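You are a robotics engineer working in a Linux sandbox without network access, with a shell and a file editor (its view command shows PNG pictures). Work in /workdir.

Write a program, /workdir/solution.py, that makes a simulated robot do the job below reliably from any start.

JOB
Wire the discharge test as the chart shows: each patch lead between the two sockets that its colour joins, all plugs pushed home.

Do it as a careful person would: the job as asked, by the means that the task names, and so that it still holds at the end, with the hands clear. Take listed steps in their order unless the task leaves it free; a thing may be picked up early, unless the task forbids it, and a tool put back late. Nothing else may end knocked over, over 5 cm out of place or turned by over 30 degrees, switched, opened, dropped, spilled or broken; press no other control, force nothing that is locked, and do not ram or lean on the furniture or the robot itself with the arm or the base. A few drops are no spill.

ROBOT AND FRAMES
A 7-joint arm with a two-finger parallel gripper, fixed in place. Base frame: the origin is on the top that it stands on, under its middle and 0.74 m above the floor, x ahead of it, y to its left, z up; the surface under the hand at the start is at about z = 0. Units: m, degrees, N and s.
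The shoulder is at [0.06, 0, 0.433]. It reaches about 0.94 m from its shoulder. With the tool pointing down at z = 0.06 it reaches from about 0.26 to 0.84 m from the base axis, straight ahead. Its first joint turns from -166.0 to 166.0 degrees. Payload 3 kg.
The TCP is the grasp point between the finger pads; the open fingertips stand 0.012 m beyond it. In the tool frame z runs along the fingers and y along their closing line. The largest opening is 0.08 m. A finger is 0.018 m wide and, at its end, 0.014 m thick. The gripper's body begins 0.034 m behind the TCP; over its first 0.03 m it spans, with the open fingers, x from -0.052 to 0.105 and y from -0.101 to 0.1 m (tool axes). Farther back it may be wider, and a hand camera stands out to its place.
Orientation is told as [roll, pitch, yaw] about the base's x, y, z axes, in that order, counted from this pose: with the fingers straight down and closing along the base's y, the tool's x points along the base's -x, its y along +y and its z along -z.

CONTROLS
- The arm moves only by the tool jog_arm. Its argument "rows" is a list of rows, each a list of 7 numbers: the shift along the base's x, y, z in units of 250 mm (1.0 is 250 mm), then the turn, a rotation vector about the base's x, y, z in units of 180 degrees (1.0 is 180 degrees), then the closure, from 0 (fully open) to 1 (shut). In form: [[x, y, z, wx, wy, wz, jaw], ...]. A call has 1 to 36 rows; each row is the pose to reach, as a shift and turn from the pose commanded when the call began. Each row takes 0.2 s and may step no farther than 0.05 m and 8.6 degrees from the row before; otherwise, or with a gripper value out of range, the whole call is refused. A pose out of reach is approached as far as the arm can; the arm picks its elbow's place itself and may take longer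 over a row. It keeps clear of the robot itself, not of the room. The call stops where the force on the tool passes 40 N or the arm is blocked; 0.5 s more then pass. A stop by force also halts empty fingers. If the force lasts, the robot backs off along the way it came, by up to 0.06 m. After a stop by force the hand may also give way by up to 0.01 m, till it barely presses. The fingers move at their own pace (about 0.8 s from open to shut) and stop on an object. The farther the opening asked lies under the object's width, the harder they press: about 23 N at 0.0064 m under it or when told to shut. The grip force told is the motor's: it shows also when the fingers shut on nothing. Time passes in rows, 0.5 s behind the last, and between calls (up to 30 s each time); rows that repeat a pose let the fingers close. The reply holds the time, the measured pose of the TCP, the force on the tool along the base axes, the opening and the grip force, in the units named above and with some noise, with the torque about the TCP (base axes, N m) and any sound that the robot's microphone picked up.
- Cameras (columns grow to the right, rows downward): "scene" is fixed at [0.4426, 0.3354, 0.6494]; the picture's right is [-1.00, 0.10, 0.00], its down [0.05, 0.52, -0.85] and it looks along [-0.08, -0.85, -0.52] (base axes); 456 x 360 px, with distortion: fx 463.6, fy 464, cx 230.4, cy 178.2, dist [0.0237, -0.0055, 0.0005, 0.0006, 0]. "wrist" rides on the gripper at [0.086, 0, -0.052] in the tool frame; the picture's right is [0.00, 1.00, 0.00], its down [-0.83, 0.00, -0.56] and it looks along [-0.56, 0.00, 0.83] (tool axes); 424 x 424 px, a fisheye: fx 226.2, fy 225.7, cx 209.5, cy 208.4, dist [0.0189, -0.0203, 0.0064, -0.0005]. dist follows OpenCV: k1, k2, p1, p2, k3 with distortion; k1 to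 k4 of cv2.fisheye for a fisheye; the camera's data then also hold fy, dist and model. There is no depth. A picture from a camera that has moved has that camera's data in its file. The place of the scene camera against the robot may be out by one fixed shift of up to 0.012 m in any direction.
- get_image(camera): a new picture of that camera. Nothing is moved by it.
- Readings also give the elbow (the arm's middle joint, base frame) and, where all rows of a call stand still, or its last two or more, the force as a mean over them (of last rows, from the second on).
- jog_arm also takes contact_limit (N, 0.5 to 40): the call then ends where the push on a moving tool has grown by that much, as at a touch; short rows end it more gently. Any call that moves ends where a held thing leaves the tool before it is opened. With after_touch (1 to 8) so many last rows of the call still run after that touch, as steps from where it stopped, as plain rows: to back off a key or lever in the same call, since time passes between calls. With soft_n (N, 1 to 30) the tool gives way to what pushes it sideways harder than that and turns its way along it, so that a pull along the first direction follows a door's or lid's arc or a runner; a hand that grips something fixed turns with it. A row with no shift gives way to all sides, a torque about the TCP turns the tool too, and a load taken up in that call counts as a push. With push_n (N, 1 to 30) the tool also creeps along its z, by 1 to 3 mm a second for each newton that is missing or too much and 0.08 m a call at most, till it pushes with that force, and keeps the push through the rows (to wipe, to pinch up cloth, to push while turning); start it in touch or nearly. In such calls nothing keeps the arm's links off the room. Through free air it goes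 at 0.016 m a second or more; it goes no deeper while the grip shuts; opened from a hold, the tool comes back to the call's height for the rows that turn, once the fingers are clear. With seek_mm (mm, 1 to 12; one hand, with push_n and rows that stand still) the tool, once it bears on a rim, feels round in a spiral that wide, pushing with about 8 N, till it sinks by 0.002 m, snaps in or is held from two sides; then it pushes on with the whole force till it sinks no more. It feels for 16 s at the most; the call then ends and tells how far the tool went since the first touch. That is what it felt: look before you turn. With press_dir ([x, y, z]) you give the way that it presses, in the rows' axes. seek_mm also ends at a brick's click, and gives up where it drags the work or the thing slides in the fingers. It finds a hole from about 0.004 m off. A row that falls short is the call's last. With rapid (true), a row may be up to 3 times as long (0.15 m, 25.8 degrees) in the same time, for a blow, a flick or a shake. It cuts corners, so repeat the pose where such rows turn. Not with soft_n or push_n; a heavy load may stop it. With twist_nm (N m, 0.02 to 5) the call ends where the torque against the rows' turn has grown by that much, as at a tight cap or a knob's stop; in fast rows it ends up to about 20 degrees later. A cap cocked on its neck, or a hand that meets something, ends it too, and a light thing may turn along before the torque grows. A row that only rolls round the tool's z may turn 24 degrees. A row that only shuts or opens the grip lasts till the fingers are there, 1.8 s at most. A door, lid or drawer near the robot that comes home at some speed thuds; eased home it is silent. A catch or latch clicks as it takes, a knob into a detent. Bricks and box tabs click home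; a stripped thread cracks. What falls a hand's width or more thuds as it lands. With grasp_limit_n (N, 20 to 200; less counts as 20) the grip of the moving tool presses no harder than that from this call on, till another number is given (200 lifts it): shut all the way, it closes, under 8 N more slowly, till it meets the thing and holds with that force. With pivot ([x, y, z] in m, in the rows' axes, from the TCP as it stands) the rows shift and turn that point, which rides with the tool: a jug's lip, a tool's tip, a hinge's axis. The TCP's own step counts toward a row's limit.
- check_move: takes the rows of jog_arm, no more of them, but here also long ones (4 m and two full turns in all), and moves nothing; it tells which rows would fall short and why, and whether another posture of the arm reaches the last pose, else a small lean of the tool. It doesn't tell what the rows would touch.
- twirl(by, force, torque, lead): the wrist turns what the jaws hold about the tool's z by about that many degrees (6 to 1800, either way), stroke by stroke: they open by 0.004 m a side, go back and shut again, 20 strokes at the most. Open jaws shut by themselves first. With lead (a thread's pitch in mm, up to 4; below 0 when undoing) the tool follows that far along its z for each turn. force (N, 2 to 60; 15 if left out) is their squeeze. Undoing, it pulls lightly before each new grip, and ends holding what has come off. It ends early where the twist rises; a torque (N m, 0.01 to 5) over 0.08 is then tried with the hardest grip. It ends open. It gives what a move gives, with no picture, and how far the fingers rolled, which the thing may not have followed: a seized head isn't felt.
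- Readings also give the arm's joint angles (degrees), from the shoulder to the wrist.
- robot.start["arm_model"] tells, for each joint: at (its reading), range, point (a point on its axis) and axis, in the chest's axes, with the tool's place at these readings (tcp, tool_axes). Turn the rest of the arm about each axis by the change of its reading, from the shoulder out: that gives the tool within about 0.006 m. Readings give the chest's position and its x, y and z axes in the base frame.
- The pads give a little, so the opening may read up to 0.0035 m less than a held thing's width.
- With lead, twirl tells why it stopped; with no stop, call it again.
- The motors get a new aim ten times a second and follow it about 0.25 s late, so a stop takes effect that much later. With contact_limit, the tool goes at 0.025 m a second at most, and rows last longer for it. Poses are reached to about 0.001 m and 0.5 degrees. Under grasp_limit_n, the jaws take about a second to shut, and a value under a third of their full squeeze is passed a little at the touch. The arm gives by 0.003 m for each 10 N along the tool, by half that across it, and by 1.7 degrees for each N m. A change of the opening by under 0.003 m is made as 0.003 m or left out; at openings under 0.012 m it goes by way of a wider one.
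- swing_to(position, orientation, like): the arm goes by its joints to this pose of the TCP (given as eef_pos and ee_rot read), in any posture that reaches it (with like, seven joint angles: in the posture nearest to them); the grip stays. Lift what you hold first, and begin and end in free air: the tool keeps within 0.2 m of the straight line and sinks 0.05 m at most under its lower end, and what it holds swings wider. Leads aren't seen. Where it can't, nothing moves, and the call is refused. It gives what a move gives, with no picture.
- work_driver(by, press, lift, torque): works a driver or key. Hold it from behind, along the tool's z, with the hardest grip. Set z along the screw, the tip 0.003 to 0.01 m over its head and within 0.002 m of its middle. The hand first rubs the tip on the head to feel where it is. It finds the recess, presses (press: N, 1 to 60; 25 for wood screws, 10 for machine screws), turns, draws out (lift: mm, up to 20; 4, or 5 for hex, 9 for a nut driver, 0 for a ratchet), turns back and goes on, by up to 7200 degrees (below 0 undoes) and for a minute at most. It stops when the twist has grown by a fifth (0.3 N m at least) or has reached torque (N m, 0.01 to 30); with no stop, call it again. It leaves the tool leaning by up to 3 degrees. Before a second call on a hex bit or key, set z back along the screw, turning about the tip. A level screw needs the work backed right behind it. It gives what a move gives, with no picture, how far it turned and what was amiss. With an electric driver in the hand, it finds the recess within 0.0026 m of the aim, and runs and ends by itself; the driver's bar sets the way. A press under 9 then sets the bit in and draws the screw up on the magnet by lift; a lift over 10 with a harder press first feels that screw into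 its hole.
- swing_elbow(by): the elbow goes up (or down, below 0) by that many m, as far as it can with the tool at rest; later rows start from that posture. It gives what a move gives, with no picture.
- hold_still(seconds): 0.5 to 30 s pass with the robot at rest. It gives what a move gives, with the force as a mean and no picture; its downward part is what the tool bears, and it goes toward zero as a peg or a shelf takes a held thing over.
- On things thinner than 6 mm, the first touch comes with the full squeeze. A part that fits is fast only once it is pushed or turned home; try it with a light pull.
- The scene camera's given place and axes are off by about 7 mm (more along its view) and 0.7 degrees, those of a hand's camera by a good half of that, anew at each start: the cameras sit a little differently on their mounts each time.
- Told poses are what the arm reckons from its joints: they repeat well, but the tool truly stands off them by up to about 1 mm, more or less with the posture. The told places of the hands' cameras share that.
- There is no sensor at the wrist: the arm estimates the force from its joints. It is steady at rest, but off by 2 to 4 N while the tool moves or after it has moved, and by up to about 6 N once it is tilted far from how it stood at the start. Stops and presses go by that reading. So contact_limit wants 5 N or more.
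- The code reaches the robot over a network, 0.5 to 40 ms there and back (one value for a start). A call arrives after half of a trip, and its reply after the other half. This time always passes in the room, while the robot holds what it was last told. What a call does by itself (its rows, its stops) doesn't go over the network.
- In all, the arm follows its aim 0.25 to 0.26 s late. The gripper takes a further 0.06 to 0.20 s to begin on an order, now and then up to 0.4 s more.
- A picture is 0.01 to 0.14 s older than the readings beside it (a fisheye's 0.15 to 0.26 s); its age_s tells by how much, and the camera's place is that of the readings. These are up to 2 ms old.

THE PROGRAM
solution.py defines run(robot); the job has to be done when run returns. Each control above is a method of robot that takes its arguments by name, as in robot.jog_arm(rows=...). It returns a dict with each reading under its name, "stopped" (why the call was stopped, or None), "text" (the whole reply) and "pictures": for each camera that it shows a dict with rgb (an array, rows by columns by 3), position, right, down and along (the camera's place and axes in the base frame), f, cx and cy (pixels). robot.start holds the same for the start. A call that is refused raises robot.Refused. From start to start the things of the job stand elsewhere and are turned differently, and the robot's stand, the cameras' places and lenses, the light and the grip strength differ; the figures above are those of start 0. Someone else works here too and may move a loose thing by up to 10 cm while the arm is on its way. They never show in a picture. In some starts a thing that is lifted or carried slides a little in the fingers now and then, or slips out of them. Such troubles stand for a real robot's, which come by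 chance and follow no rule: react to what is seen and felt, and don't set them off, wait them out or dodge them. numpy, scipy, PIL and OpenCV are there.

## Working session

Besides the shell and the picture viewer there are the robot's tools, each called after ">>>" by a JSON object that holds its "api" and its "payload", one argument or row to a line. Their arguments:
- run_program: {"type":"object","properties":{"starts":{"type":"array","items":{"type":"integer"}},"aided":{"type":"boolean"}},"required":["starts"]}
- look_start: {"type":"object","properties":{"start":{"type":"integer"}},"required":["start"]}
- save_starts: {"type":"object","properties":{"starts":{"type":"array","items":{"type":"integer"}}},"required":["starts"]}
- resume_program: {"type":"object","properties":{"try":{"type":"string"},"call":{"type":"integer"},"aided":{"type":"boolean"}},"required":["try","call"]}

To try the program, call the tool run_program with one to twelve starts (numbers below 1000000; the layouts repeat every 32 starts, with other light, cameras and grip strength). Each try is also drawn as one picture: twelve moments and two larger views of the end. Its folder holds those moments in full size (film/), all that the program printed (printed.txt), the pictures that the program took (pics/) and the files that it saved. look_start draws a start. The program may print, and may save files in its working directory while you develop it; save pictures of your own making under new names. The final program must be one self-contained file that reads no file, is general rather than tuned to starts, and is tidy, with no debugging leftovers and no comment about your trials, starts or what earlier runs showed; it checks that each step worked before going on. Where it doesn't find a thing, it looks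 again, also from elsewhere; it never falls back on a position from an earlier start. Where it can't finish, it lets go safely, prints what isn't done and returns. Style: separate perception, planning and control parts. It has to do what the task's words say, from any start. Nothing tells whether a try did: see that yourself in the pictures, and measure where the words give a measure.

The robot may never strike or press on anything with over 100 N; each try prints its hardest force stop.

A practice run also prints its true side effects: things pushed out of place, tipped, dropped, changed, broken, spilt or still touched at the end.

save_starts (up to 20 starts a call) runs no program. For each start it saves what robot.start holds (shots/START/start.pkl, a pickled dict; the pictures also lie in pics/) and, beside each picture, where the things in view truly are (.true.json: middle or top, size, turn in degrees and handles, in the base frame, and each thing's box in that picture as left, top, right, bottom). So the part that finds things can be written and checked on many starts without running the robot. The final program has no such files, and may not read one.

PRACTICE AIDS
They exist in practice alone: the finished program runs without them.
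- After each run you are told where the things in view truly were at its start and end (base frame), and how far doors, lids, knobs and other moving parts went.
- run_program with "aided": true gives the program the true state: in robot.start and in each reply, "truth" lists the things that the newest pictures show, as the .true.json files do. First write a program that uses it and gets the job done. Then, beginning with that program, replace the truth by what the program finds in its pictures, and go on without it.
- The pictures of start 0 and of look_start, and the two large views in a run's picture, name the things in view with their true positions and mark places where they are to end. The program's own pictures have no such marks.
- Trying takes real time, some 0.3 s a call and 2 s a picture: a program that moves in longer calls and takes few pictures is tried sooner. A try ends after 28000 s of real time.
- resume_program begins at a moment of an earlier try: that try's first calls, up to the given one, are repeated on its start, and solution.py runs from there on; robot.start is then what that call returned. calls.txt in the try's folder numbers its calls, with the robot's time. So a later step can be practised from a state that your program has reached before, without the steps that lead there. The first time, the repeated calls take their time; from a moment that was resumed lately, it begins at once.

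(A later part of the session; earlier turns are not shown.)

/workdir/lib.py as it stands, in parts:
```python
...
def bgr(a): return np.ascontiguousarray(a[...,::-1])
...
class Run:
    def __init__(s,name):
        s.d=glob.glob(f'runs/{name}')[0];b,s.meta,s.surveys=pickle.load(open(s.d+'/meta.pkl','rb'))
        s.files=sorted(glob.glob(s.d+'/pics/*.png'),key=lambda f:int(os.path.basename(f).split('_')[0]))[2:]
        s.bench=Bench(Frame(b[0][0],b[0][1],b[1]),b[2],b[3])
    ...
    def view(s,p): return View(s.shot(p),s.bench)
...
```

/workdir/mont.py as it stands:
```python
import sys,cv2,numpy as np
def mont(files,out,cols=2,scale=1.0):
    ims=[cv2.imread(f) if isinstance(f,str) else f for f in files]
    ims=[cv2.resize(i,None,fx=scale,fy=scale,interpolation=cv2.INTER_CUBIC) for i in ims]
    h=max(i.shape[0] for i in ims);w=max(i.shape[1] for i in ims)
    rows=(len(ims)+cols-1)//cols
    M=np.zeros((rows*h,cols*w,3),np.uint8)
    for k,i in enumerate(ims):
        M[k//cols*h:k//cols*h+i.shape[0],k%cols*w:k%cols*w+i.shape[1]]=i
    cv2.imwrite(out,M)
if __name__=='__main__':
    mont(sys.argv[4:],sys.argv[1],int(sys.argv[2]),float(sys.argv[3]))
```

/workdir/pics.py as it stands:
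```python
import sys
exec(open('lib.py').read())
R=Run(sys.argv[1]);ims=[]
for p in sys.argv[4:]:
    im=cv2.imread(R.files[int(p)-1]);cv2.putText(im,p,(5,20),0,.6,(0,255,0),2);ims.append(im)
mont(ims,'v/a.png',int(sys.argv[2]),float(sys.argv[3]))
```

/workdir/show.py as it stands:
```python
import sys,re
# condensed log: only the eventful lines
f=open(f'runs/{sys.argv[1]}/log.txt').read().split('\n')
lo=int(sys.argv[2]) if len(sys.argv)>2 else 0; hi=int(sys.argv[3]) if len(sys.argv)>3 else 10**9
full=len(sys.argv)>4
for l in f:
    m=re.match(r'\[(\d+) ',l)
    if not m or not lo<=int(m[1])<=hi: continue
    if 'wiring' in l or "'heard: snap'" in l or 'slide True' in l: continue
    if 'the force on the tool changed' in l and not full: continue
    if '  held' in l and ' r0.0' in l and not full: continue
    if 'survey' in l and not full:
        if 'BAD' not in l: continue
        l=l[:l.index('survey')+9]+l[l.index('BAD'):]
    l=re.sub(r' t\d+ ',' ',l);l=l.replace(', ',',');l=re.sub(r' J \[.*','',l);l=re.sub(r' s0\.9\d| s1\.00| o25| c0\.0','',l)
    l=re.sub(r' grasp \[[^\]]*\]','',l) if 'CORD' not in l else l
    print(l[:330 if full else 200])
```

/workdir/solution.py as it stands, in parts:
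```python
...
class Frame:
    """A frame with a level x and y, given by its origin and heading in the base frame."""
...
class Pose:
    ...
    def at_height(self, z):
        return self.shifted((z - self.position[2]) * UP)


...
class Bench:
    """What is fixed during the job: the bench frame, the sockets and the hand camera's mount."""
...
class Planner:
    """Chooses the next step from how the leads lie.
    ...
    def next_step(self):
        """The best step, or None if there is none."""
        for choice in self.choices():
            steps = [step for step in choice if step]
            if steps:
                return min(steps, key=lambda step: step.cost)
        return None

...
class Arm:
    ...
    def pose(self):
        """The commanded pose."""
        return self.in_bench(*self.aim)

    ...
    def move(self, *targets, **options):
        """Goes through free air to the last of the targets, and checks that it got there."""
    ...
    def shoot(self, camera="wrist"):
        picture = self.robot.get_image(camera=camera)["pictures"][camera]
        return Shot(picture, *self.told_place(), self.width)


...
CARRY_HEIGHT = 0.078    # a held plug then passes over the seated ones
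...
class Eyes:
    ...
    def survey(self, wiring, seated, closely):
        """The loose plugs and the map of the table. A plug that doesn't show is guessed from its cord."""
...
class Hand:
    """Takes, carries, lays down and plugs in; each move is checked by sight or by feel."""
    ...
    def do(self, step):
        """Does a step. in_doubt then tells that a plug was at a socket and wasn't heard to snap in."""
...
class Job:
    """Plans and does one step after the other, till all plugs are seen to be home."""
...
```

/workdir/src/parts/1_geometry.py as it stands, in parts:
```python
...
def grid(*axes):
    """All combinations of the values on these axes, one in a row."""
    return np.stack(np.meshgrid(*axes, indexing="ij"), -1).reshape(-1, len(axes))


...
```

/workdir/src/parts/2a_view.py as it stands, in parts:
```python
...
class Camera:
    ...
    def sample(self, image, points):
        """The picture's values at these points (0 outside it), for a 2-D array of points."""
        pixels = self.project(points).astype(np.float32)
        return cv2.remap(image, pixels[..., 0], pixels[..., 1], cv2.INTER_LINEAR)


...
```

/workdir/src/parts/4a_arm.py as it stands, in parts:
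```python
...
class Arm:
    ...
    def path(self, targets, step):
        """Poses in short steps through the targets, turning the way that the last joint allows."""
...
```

```bash
cd /workdir; python3 show.py 021_start2 | grep -v "press True" | cut -c1-220; grep survey runs/021_start2/log.txt | head -12 | cut -c1-230
```

```text
[34 p12] rolls [0,0,0,0,0,0,0,0]
[40 p15] STEP red[-159,-65,7]h-27 y-27 c0.2 -> [-242,0] y0 cost 3.0
[57 p19] STEP red[-209,-13,11]h-7r-14 y-7 o19 c0.1 -> [-242,0] y0 cost 3.0
[69 p20]    ! ['heard: thud'] [-85,160,170] [ 1. -1. -1.] 0.0799
[74 p23] survey 3 BAD red[-179,-5,14]h6r-19s0.98 true red[-180,-2,10]h-1r-21
[74 p23] STEP red[-179,-5,14]h6r-19 y6 -> [-242,0] y0 cost 3.0
[86 p24]    ! ['heard: thud'] [-85,160,170] [ 0.  0. -0.] 0.0799
[91 p27] survey 3 BAD red[-56,132,9]h66r-6s0.99 true red[-43,135,4]h145r10
[91 p27] STEP bla[-57,172,5]h-15 s0.89 y-25 o28 c0.2 -> socket 0 cost 1.2
[114 p29]   press False [-20.7 219.1  45.7] [ 1.  2. -3.] 0.0122 32 [(-23,3),(-23,5),(-22,7),(-22,10),(-21,12),(-21,14),(-21,0)]
[142 p32] survey 3 BAD red[-58,129,10]h66r-6s0.98 true red[-63,143,8]h-25r-10
[142 p32] STEP yel[-160,70,7]h-3 y-3 c1.4 -> [-192,0] y0 cost 4.3
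[146 p33] PRINT Setback: something was in the fingers' way
[153 p36] survey 3 BAD red[-60,129,11]h58r-8s0.99 true red[-63,143,8]h-32r-13
[153 p36] STEP yel[-166,135,7]h-7 y-7 -> [-242,125] y0 cost 4.9
[170 p40] survey 3 BAD red[-60,129,11]h56r-8s0.98 true red[-63,143,8]h-33r-12
[170 p40] STEP yel[-165,71,8]h12 y12 c2.1 -> [-242,0] y0 cost 3.6
[174 p41] PRINT Setback: something was in the fingers' way
[181 p44] STEP blu[-86,-86,8]h10r2 y-20 o37 c2.0 -> socket 6 cost 4.4
[190 p46]   held [ -3.3  -0.5 -11.8] r0.1 h0.4 guess [-3.3  0.  -9.2] true [-8.  -0.2 -9.4] 0 0
[197 p46]   slide False [ 5.7 -0.1  0.2] [-23.  -3.   2.] roll-0 pitch0
[200 p47]   held [ -3.3  -0.4 -11.7] r0.2 h0.6 guess [-3.3  0.  -9.2] true [-8.4  0.1 -8.8] 0 0
[205 p47]    ! ['stopped in row 2: it sank and bears again,or is held from two sides; '] [-16,-156,46] [-0. -1.  0.] 0.0122
[205 p47]   feel True [16.9  1.1 -2.1] [-0. -1.  0.] roll-0 pitch0
[208 p47]   press False [ -15.7 -156.    45.6] [-1. -2.  0.] 0.0122 32 [(-40,0),(-40,0),(-40,0),(-16,1),(-16,7),(-16,12),(-16,1)]
[234 p50] STEP bla[-186,-308,4]h-73 y-73 -> socket 7 cost 1.0
[247 p52]   held [  1.8   0.3 -15.6] r12.8 h3.9 s0.69 guess [ 1.8  0.  -9.6] true [-4.5 -0.4 -9.3] 0 1
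[247 p52] PRINT Setback: the plug lies badly in the fingers
[258 p55] survey 3 BAD bla[-202,-250,8]h-151s0.68 true bla[-195,-244,10]h16r-12
[258 p55] STEP yel[-171,68,7]h23 s0.89 y23 LEAN7,-14 c2.4 -> [-160,62] y0 cost 4.0
[262 p56] PRINT Setback: something was in the fingers' way
[281 p65] survey 9 BAD bla[-204,-251,10]h-155s0.82 true bla[-196,-245,10]h15r-12
[281 p65] STEP yel[-169,66,8]h27 y27 c2.3 -> [-242,0] y0 cost 3.8
[298 p69] survey 3 BAD bla[-192,-244,9]h31r-4s0.79 true bla[-196,-245,10]h14r-13
[298 p69] STEP bla[-192,-244,9]h31r-4 s0.79 y31 -> socket 7 cost 1.0
[314 p71]   slide False [6.7 0.4 1.3] [-21.  -2.   2.] roll-0 pitch0
[317 p72]   held [  1.8  -0.6 -21.9] r27.9 h-2.1 s0.63 guess [  1.9   0.  -10.1] true [-2.4  1.9 -6.1] -17 -12
[317 p72] PRINT Setback: the plug lies badly in the fingers
[330 p76] gaps {0: -0.5,6: -0.7}
[336 p79] survey 3 BAD bla[-219,102,3]h106r3s0.70 true bla[-17,219,36]h0
[336 p79] STEP bla[-219,102,3]h106r3 s0.70 y106 -> socket 7 cost 1.0
[339 p80] PRINT Setback: the plug isn't where it was seen
[358 p89] survey 9 BAD bla[-213,-253,6]h-167r-3s0.92 true bla[-195,-250,10]h-18r-12
[358 p89] STEP bla[-213,-253,6]h-167r-3 y-167 c0.3 -> socket 7 cost 1.3
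[358 p89] PRINT Stopped: dev cap
[359 p89] PRINT Not done: the red,yellow,blue,black lead(s).
[359 p89] truth red[-74,140,9]h29r-16 red[-111,-57,7]h-49 yel[-228,128,11]h24 yel[-239,-2,7]h-7 blu[-101,-5,7]h60 blu[-17,-156,36]h0 bla[-195,-250,10]h-18r-12 bla[-17,219,36]h0
[40 t43 p15] survey 3 red[-195, -119, 6]h-30 red[-159, -65, 7]h-27 yel[-159, 67, 7]h9r2 yel[-167, 131, 6]h9 blu[-98, -23, 7]h11 blu[-86, -86, 7]h9 bla[-184, -323, 5]h-15 bla[-57, 173, 5]h-14
[57 t74 p19] survey 3 red[-195, -119, 7]h-34 red[-209, -13, 11]h-7r-14 yel[-160, 67, 7]h9r2 yel[-168, 130, 7]h9 blu[-98, -24, 7]h11 blu[-86, -87, 7]h9 bla[-184, -322, 7]h-16 bla[-58, 173, 5]h-14
[74 t103 p23] survey 3 red[-191, -120, 7]h-36 red[-179, -5, 14]h6r-19 yel[-160, 68, 7]h6 yel[-168, 131, 6]h6 blu[-86, -86, 8]h9r2 blu[-98, -24, 7]h11 bla[-184, -321, 6]h-16 bla[-58, 173, 5]h-14   BAD red[-179, -5, 14]h6r-19s0.98 t
[91 t133 p27] survey 3 red[-56, 132, 9]h66r-6 red[-114, -52, 11]h-75r-3 yel[-160, 70, 7]h-2r2 yel[-168, 132, 6]h3 blu[-86, -86, 8]h9 blu[-98, -24, 8]h11 bla[-183, -313, 7]h-91 bla[-57, 172, 5]h-15   BAD red[-56, 132, 9]h66r-6s0.99
[142 t198 p32] survey 3 red[-58, 129, 10]h66r-6 red[-114, -53, 11]h-75r-2 yel[-166, 134, 7]h-5 yel[-160, 70, 7]h-3 blu[-86, -86, 8]h9 blu[-98, -24, 8]h11 bla[-183, -313, 7]h-91   BAD red[-58, 129, 10]h66r-6s0.98 true red[-63, 143,
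[153 t215 p36] survey 3 red[-60, 129, 11]h58r-8 red[-112, -50, 11]h-68r-3 yel[-160, 71, 7]h-5r2 yel[-166, 135, 7]h-7 blu[-86, -87, 8]h9 blu[-98, -23, 8]h12 bla[-183, -313, 7]h-91   BAD red[-60, 129, 11]h58r-8s0.99 true red[-63, 14
[170 t247 p40] survey 3 red[-60, 129, 11]h56r-8 red[-111, -50, 11]h-66r-3 yel[-165, 71, 8]h12 yel[-232, 128, 10]h32 blu[-86, -87, 8]h9 blu[-98, -23, 8]h11 bla[-183, -312, 8]h-91   BAD red[-60, 129, 11]h56r-8s0.98 true red[-63, 143
[181 t263 p44] survey 3 red[-73, 147, 16]h22r-19 red[-110, -47, 11]h-61r-4 yel[-167, 71, 8]h17 yel[-231, 130, 11]h34 blu[-86, -86, 8]h10r2 blu[-99, -20, 8]h12 bla[-183, -313, 7]h-91r2
[234 t337 p50] survey 3 red[-73, 147, 14]h22r-16 red[-125, -56, 8]h-67 yel[-167, 71, 8]h17 yel[-231, 130, 10]h34 blu[-99, -11, 8]h38 bla[-186, -308, 4]h-73
[258 t389 p55] survey 3 red[-72, 144, 12]h27r-12 red[-120, -56, 7]h-54 yel[-171, 68, 7]h23 yel[-231, 131, 9]h37 blu[-100, -9, 7]h45 bla[-202, -250, 8]h-151   BAD bla[-202, -250, 8]h-151s0.68 true bla[-195, -244, 10]h16r-12
[281 t420 p65] survey 9 red[-119, -54, 8]h-52 red[-70, 141, 13]h32r-17 yel[-169, 66, 8]h27 yel[-229, 130, 10]h39 blu[-101, -8, 7]h46 bla[-204, -251, 10]h-155   BAD bla[-204, -251, 10]h-155s0.82 true bla[-196, -245, 10]h15r-12
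[298 t454 p69] survey 3 red[-74, 139, 12]h29r-12 red[-118, -56, 8]h-52 yel[-239, -4, 7]h-7 yel[-228, 127, 9]h27 blu[-102, -7, 8]h51r2 bla[-192, -244, 9]h31r-4   BAD bla[-192, -244, 9]h31r-4s0.79 true bla[-196, -245, 10]h14r-13
```

```bash
cd /workdir && python3 pics.py 021_start2 4 0.9 14 16 17 18 20 21 22 24 25 26 27 31
```

```text
(no output)
```

View /workdir/v/a.png

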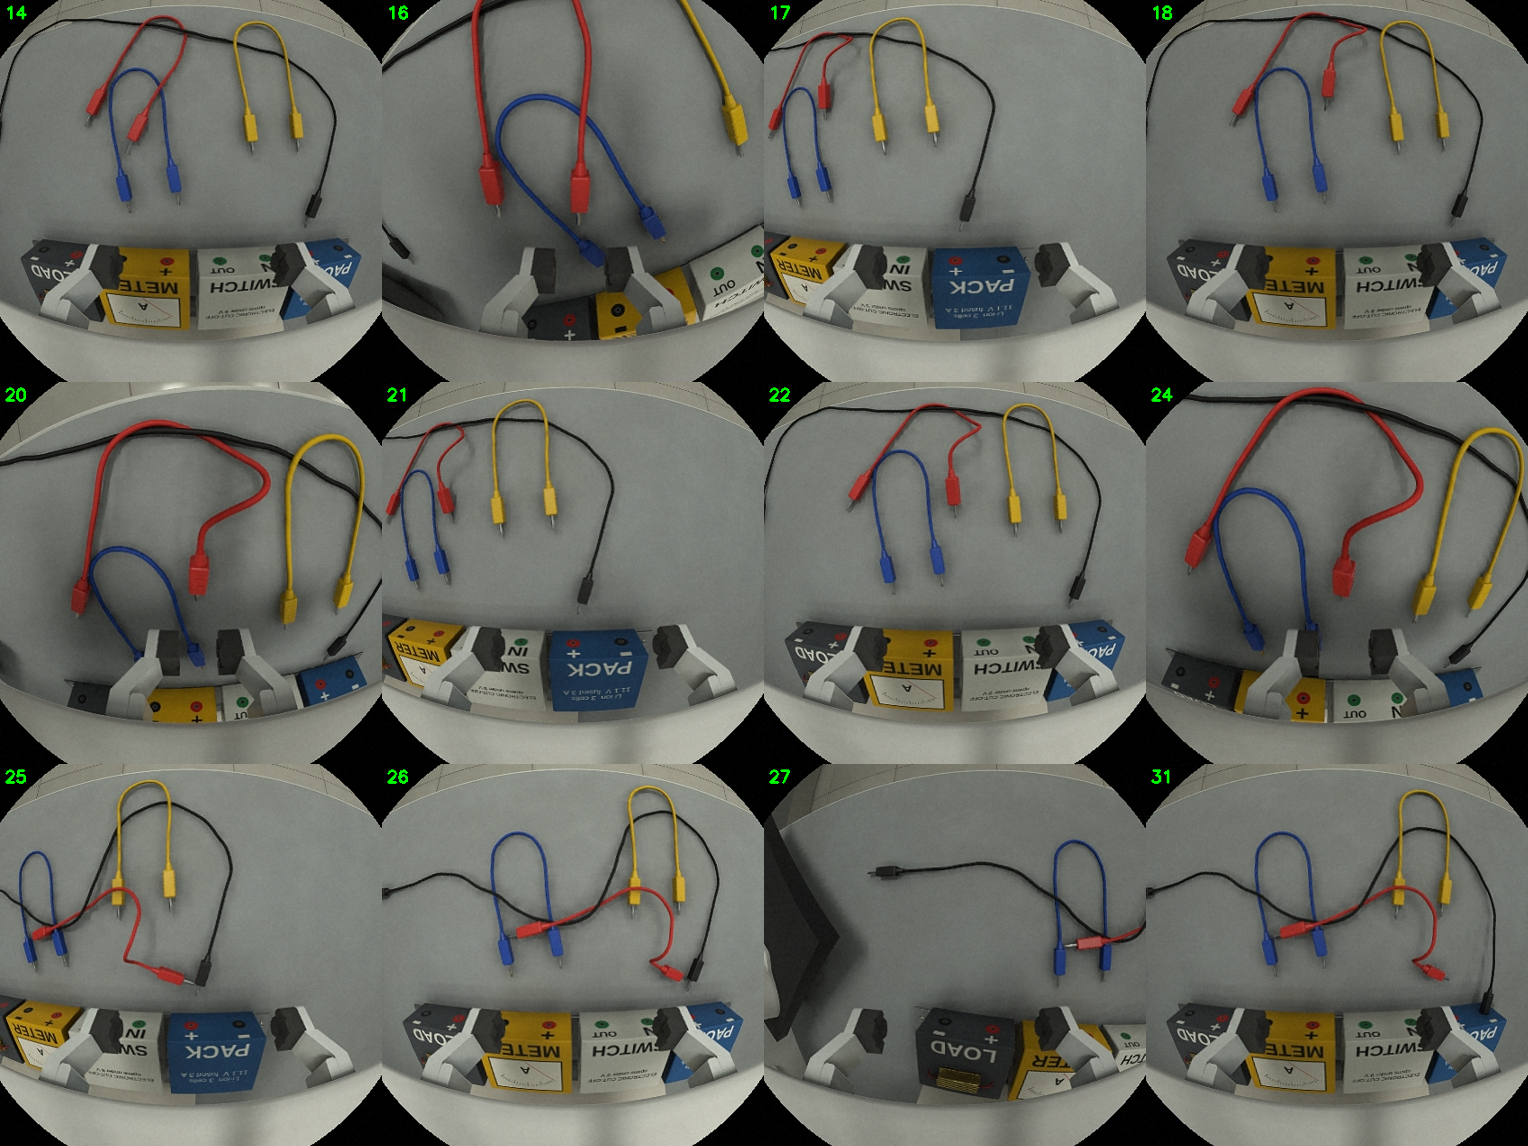

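```bash
cd /workdir && cat > /tmp/t.py <<'EOF'
exec(open('lib.py').read())
ims=[];names=[]
for s in range(16):
    c=[d for d in sorted(glob.glob(f'runs/0[12]?_start{s}')) if os.path.exists(d+'/meta.pkl') and int(d[5:8])>=16 and int(d[5:8])!=19]
    if not c: continue
    try:
        R=Run(c[-1][5:]);p=R.surveys[0][0] if R.surveys else 15
    except Exception as e: print(s,e);continue
    V=[R.view(i) for i in range(p-2,p+1)]
    x=np.arange(0.0,-.38,-.001);y=np.arange(.3,-.34,-.001)
    P=grid(x,y,[.003]).reshape(len(x),len(y),3)
    w=np.array([-np.linalg.norm(P-v.position,axis=2)-10*(v.sample(v.clear.astype(np.float32),P)<.9) for v in V])
    L=np.array([v.sample(bgr(v.rgb),P) for v in V]);im=np.take_along_axis(L,w.argmax(0)[None,...,None],0)[0].copy()
    im=np.clip(im*(130/np.median(im)),0,255).astype(np.uint8)
    cv2.putText(im,str(s),(5,20),0,.7,(0,255,0),2);ims.append(im)
mont(ims,'v/a.png',3,.8)
EOF
python3 /tmp/t.py
```

```text
(no output)
```

View /workdir/v/a.png

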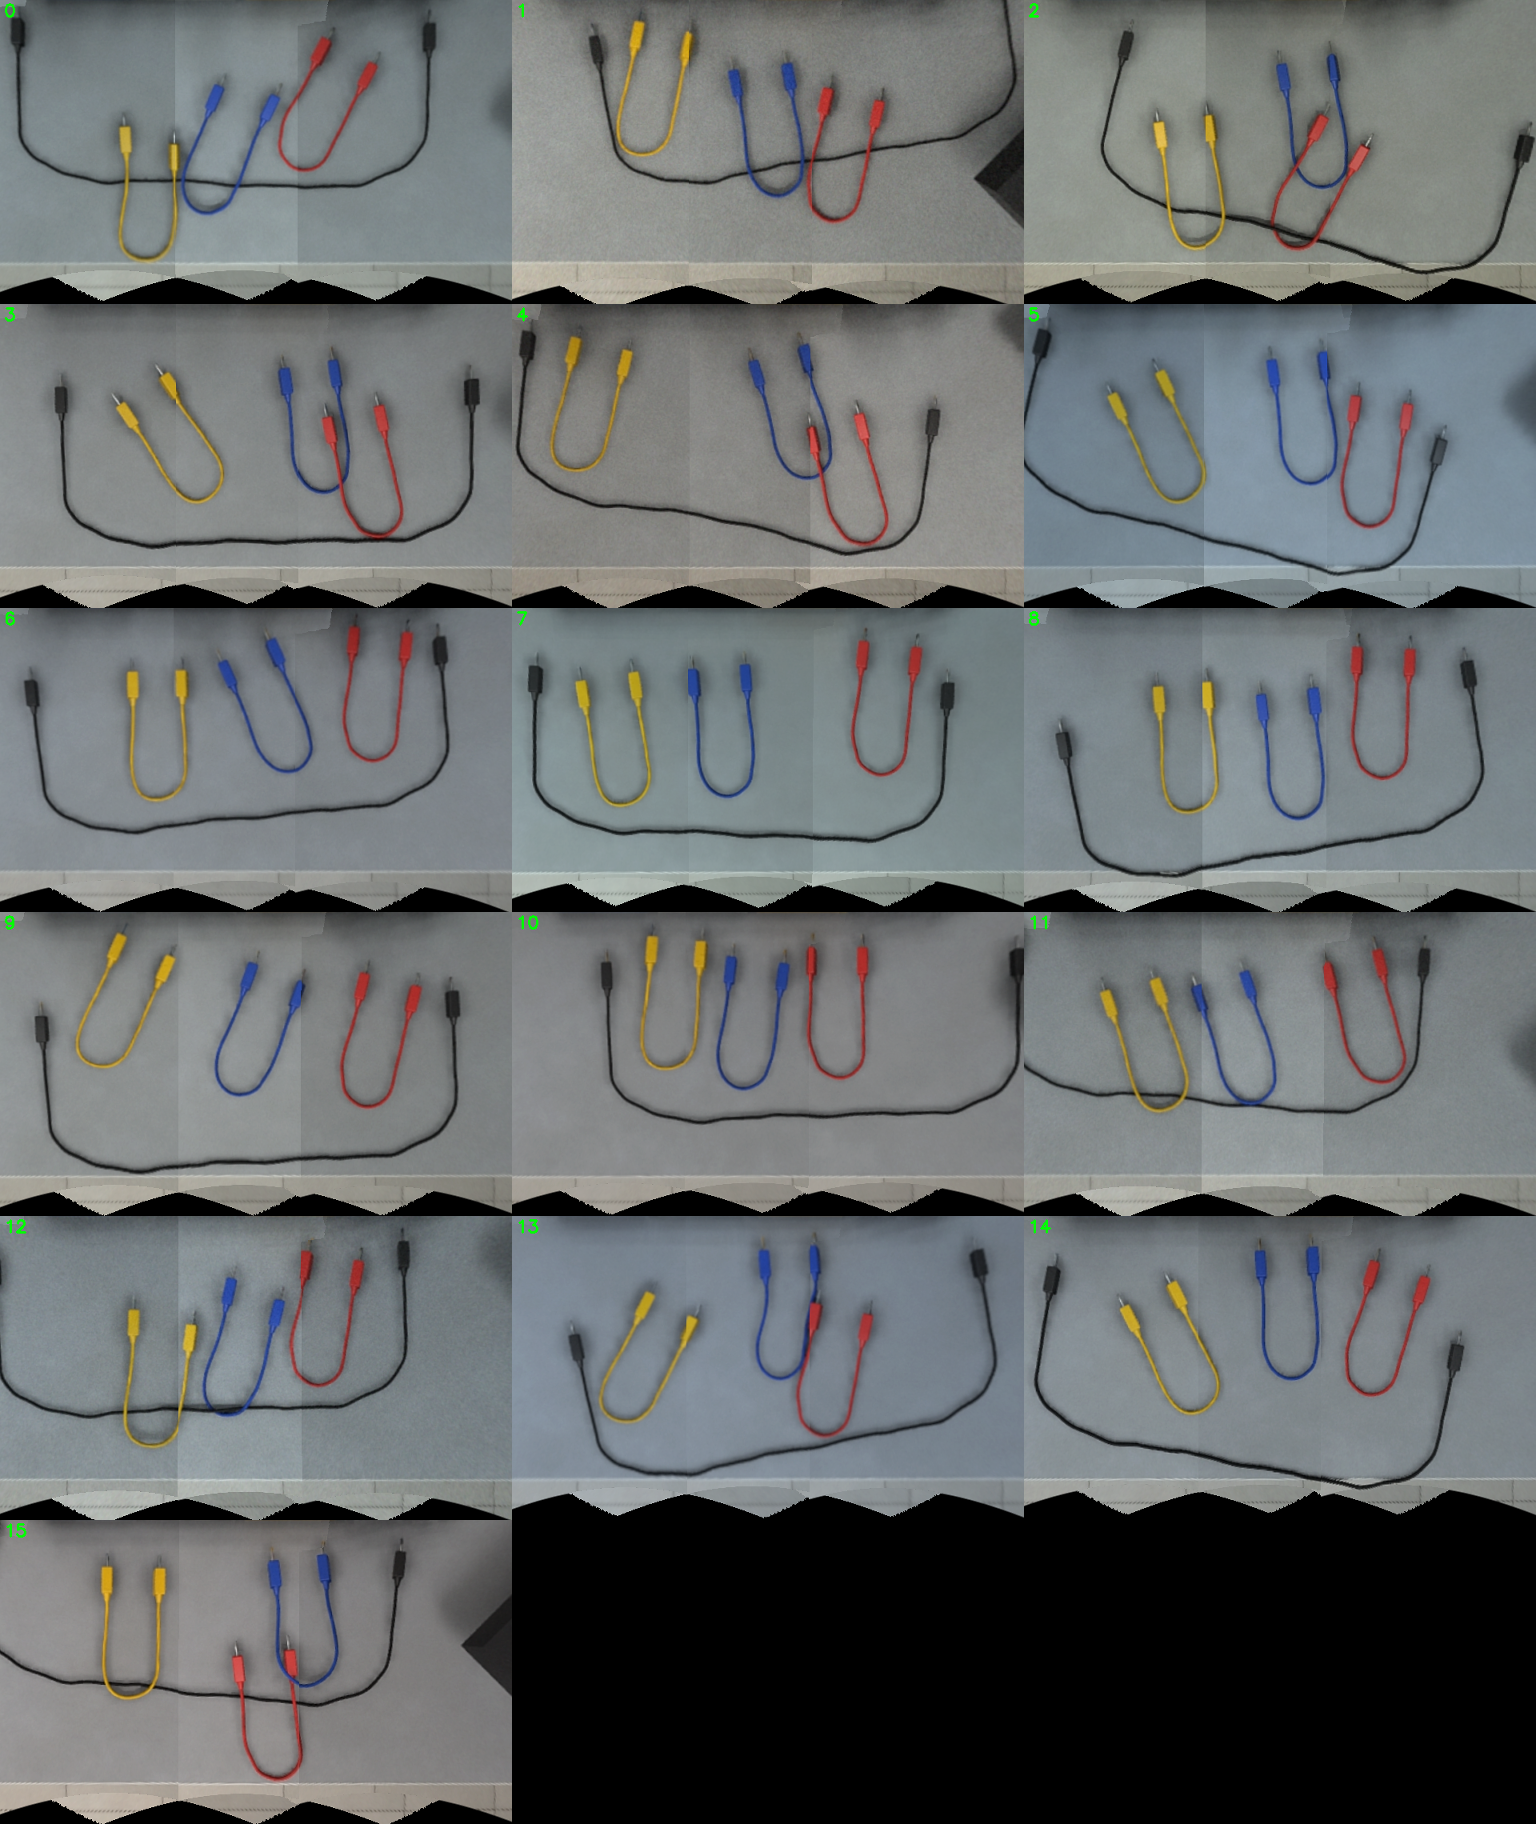

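```bash
cd /workdir && cat > exp.py <<'EOF'
"""exp.py RUN seated_list experiment_file : builds a solution.py that resumes with RUN's bench"""
import sys,glob,pickle,re,numpy as np
name,seated,f=sys.argv[1:4]
b,_,_=pickle.load(open(f'runs/{name}/meta.pkl','rb'))
rolls=re.search(r'rolls (\[.*\])',open(f'runs/{name}/log.txt').read())[1]
s=''.join(open(p).read() for p in sorted(glob.glob('src/parts/*.py')))+open('src/dev.py').read()
s+=f'''
def _prep(job):
    b=Bench(Frame({float(b[0][0])},{float(b[0][1])},{float(b[1])}),np.array({b[2].tolist()}),np.array({b[3].tolist()}))
    job.eyes.bench=b;job.arm.frame=b.frame;job.wiring={{'red':[1,2],'yellow':[3,4],'blue':[5,6],'black':[0,7]}}
    job.hand.rolls={rolls};job.seated=set({seated})
    experiment(job)
Job.prepare=_prep
def experiment(job): pass
def stop(job): raise job.arm.robot.Refused('end of experiment')
def look(job,closely=False):
    loose,table=job.eyes.survey(job.wiring,job.seated,closely)
    return Planner(job.eyes.bench,job.wiring,job.seated,loose,table,[],None)
'''+(open(f).read() if f!='-' else '')
open('solution.py','w').write(s);compile(s,'s','exec')
EOF
cat > /tmp/x.py <<'EOF'
def experiment(job):
    def carry_to(self,pose):
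        a,b=self.arm.pose.at_height(CARRY_HEIGHT),pose.at_height(CARRY_HEIGHT)
        self.arm.move(a,replace(a,pitch=25.0),step=0.025);self.arm.shoot();self.arm.shoot('scene')
        self.arm.move(replace(b,pitch=25.0),step=0.025);self.arm.shoot();self.arm.shoot('scene')
        self.arm.move(b,step=0.025);self.arm.shoot();self.arm.shoot('scene')
    Hand.carry_to=carry_to
    for k in range(2):
        P=look(job);job.hand.do(P.next_step())
    look(job);stop(job)
EOF
python3 exp.py 021_start2 '[]' /tmp/x.py
```

```text
(no output)
```

>>> {"api": "resume_program", "payload": {
  "try": "021_start2",
  "call": 34,
  "aided": true
}}

```text
start 2: the program ran to its end; ended at 110 s after 57 calls; force stops 0; side effects: none; picture: runs/022_start2/film.png
truly, at the start (base frame, m): red patch lead middle [0.248, 0.531, 0.005]; red banana plug middle [0.307, 0.443, 0.007], turned -163.0 degrees; red banana plug middle [0.243, 0.43, 0.007], turned -164.0 degrees; yellow patch lead middle [0.346, 0.624, 0.006]; yellow banana plug middle [0.444, 0.591, 0.007], turned -127.0 degrees; yellow banana plug middle [0.405, 0.54, 0.007], turned -126.0 degrees; blue patch lead middle [0.288, 0.464, 0.003]; blue banana plug middle [0.385, 0.432, 0.007], turned -125.0 degrees; blue banana plug middle [0.349, 0.38, 0.007], turned -126.0 degrees; black patch lead middle [0.251, 0.542, 0.003]; black banana plug middle [0.11, 0.28, 0.007], turned -149.0 degrees; black banana plug middle [0.548, 0.541, 0.007], turned -150.0 degrees
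truly, at the end (base frame, m): red patch lead middle [0.235, 0.559, 0.023]; red banana plug middle [0.296, 0.536, 0.01], turned 177.0 degrees; red banana plug middle [0.237, 0.442, 0.008], turned -167.0 degrees; yellow patch lead middle [0.349, 0.628, 0.006]; yellow banana plug middle [0.444, 0.591, 0.007], turned -129.0 degrees; yellow banana plug middle [0.405, 0.541, 0.007], turned -129.0 degrees; blue patch lead middle [0.288, 0.464, 0.003]; blue banana plug middle [0.385, 0.432, 0.007], turned -125.0 degrees; blue banana plug middle [0.349, 0.38, 0.007], turned -126.0 degrees; black patch lead middle [0.253, 0.548, 0.003]; black banana plug middle [0.11, 0.28, 0.007], turned -149.0 degrees; black banana plug middle [0.548, 0.541, 0.007], turned -150.0 degrees; wiring chart middle [0.597, 0.183, 0.133], turned -138.0 degrees
Not done: the red, yellow, blue, black lead(s). steps 2 setbacks 0 t 110 cpu 9
```

```bash
cd /workdir && python3 show.py 022_start2 0 999 f | cut -c1-220; python3 pics.py 022_start2 4 0.9 4 5 7 9 6 8 10 12 15 17 19 22
```

```text
[6 p3] survey 3 red[-159,-65,8]h-28 red[-196,-119,7]h-30 yel[-160,67,7]h9 yel[-168,131,7]h9 blu[-98,-23,7]h11 blu[-86,-86,7]h9 bla[-183,-322,7]h-15r2 bla[-58,173,6]h-14
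[6 p3] STEP red[-159,-65,8]h-28 y-28 c0.2 -> [-242,0] y0 cost 3.0
[25 p10]    ! ['heard: thud'] [-243,0,100] [ 0. -0.  1.] 0.02
[31 p13] survey 3 red[-192,-121,9]h-31r-6 red[-197,-19,13]h-6r-18 yel[-159,67,7]h9r2 yel[-168,130,6]h8 blu[-86,-86,8]h10r2 blu[-97,-24,7]h11 bla[-184,-322,7]h-15r4 bla[-57,173,5]h-14
[31 p13] STEP red[-197,-19,13]h-6r-18 y-6 c0.2 -> [-242,0] y0 cost 3.1
[48 p20]    ! ['stopped in row 7: the force on the tool changed by as much as was aske'] [-242,0,19] [0. 0. 2.] 0.0124
[56 p23] survey 3 red[-208,-116,9]h-31r-6 red[-232,-14,13]h19r-16 yel[-160,68,7]h6r2 yel[-168,131,6]h6 blu[-86,-86,8]h9 blu[-98,-23,8]h11 bla[-185,-321,6]h-15 bla[-57,173,5]h-14   BAD red[-232,-14,13]h19r-16s0.99 true re
[56 p23] PRINT Stopped: end of experiment
[57 p23] PRINT Not done: the red,yellow,blue,black lead(s).
[57 p23] truth red[-231,-2,10]h-48r-19 red[-208,-113,8]h-32r-6 yel[-169,132,7]h6 yel[-161,69,7]h6 blu[-98,-23,7]h10 blu[-87,-85,7]h9 bla[-185,-320,7]h-14 bla[-60,174,7]h-15Traceback (most recent call last):
  File "/workdir/pics.py", line 5, in <module>
    im=cv2.imread(R.files[int(p)-1]);cv2.putText(im,p,(5,20),0,.6,(0,255,0),2);ims.append(im)
                  ~~~~~~~^^^^^^^^^^
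IndexError: list index out of range
```

View /workdir/v/a.png

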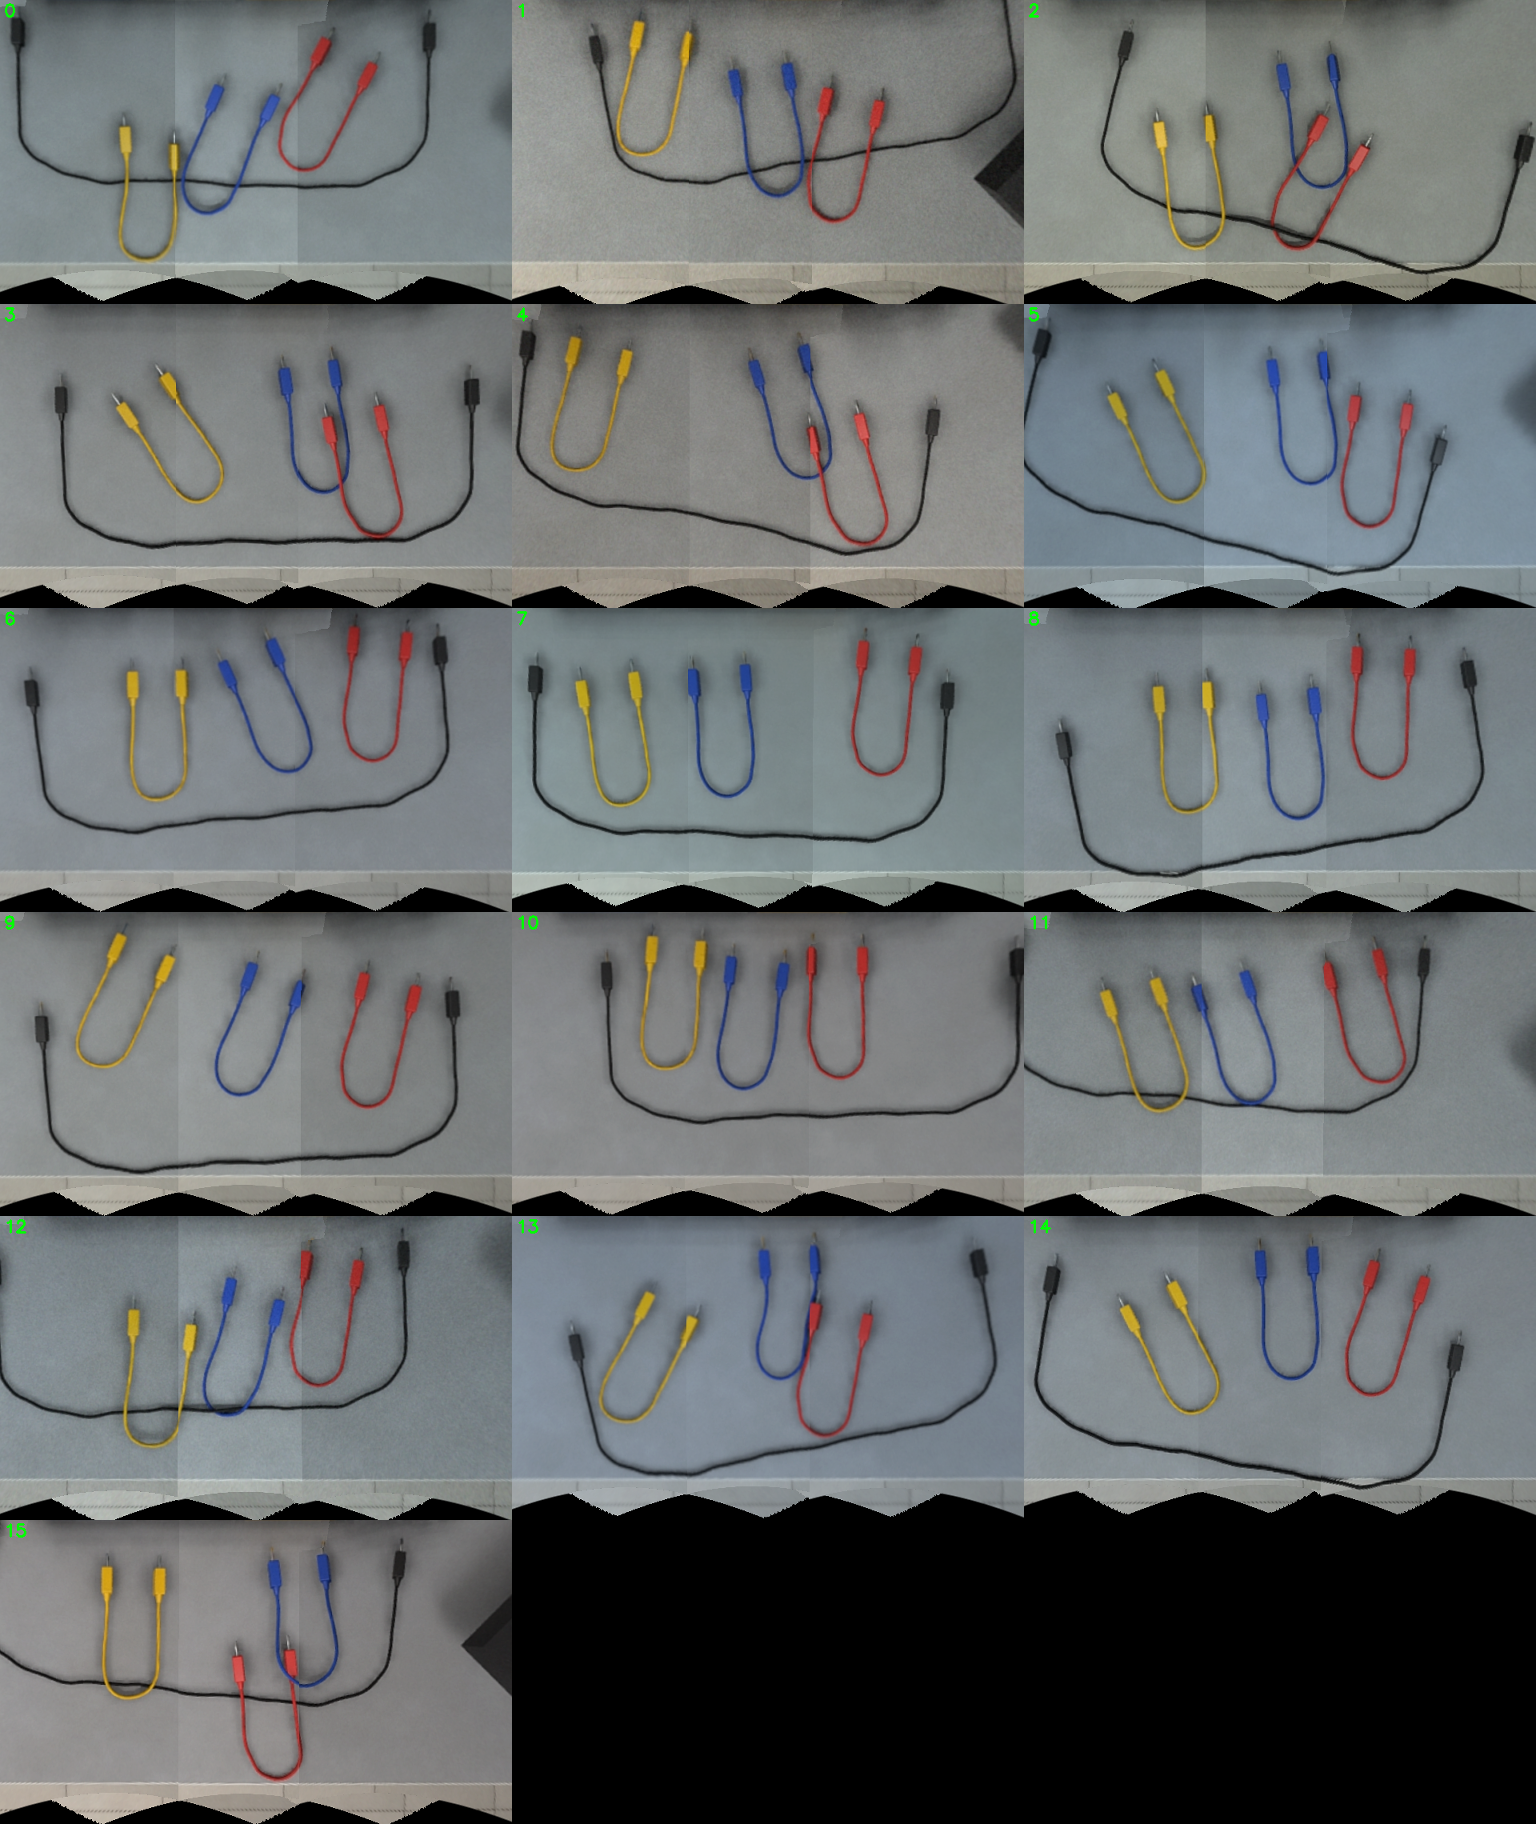

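```bash
cd /workdir && ls runs/022_start2/pics/*.png | head -30 | xargs -n1 basename | tr '\n' ' '; sed -i 's/key=lambda f:int(os.path.basename(f).split(._.)\[0\]))\[2:\]/key=lambda f:int(os.path.basename(f).split("_")[0]))[-len(s.meta):]/' lib.py && grep -n "s.files=" lib.py && python3 pics.py 022_start2 4 0.9 4 5 7 9 6 8 10 12 15 17 19 22
```

```text
043_wrist.png 045_wrist.png 047_wrist.png 050_wrist.png 057_wrist.png 058_scene.png 060_wrist.png 061_scene.png 063_wrist.png 064_scene.png 071_wrist.png 073_wrist.png 076_wrist.png 079_wrist.png 086_wrist.png 087_scene.png 089_wrist.png 090_scene.png 092_wrist.png 093_scene.png 100_wrist.png 102_wrist.png 105_wrist.png 40:        s.files=sorted(glob.glob(s.d+'/pics/*.png'),key=lambda f:int(os.path.basename(f).split("_")[0]))[-len(s.meta):]
```

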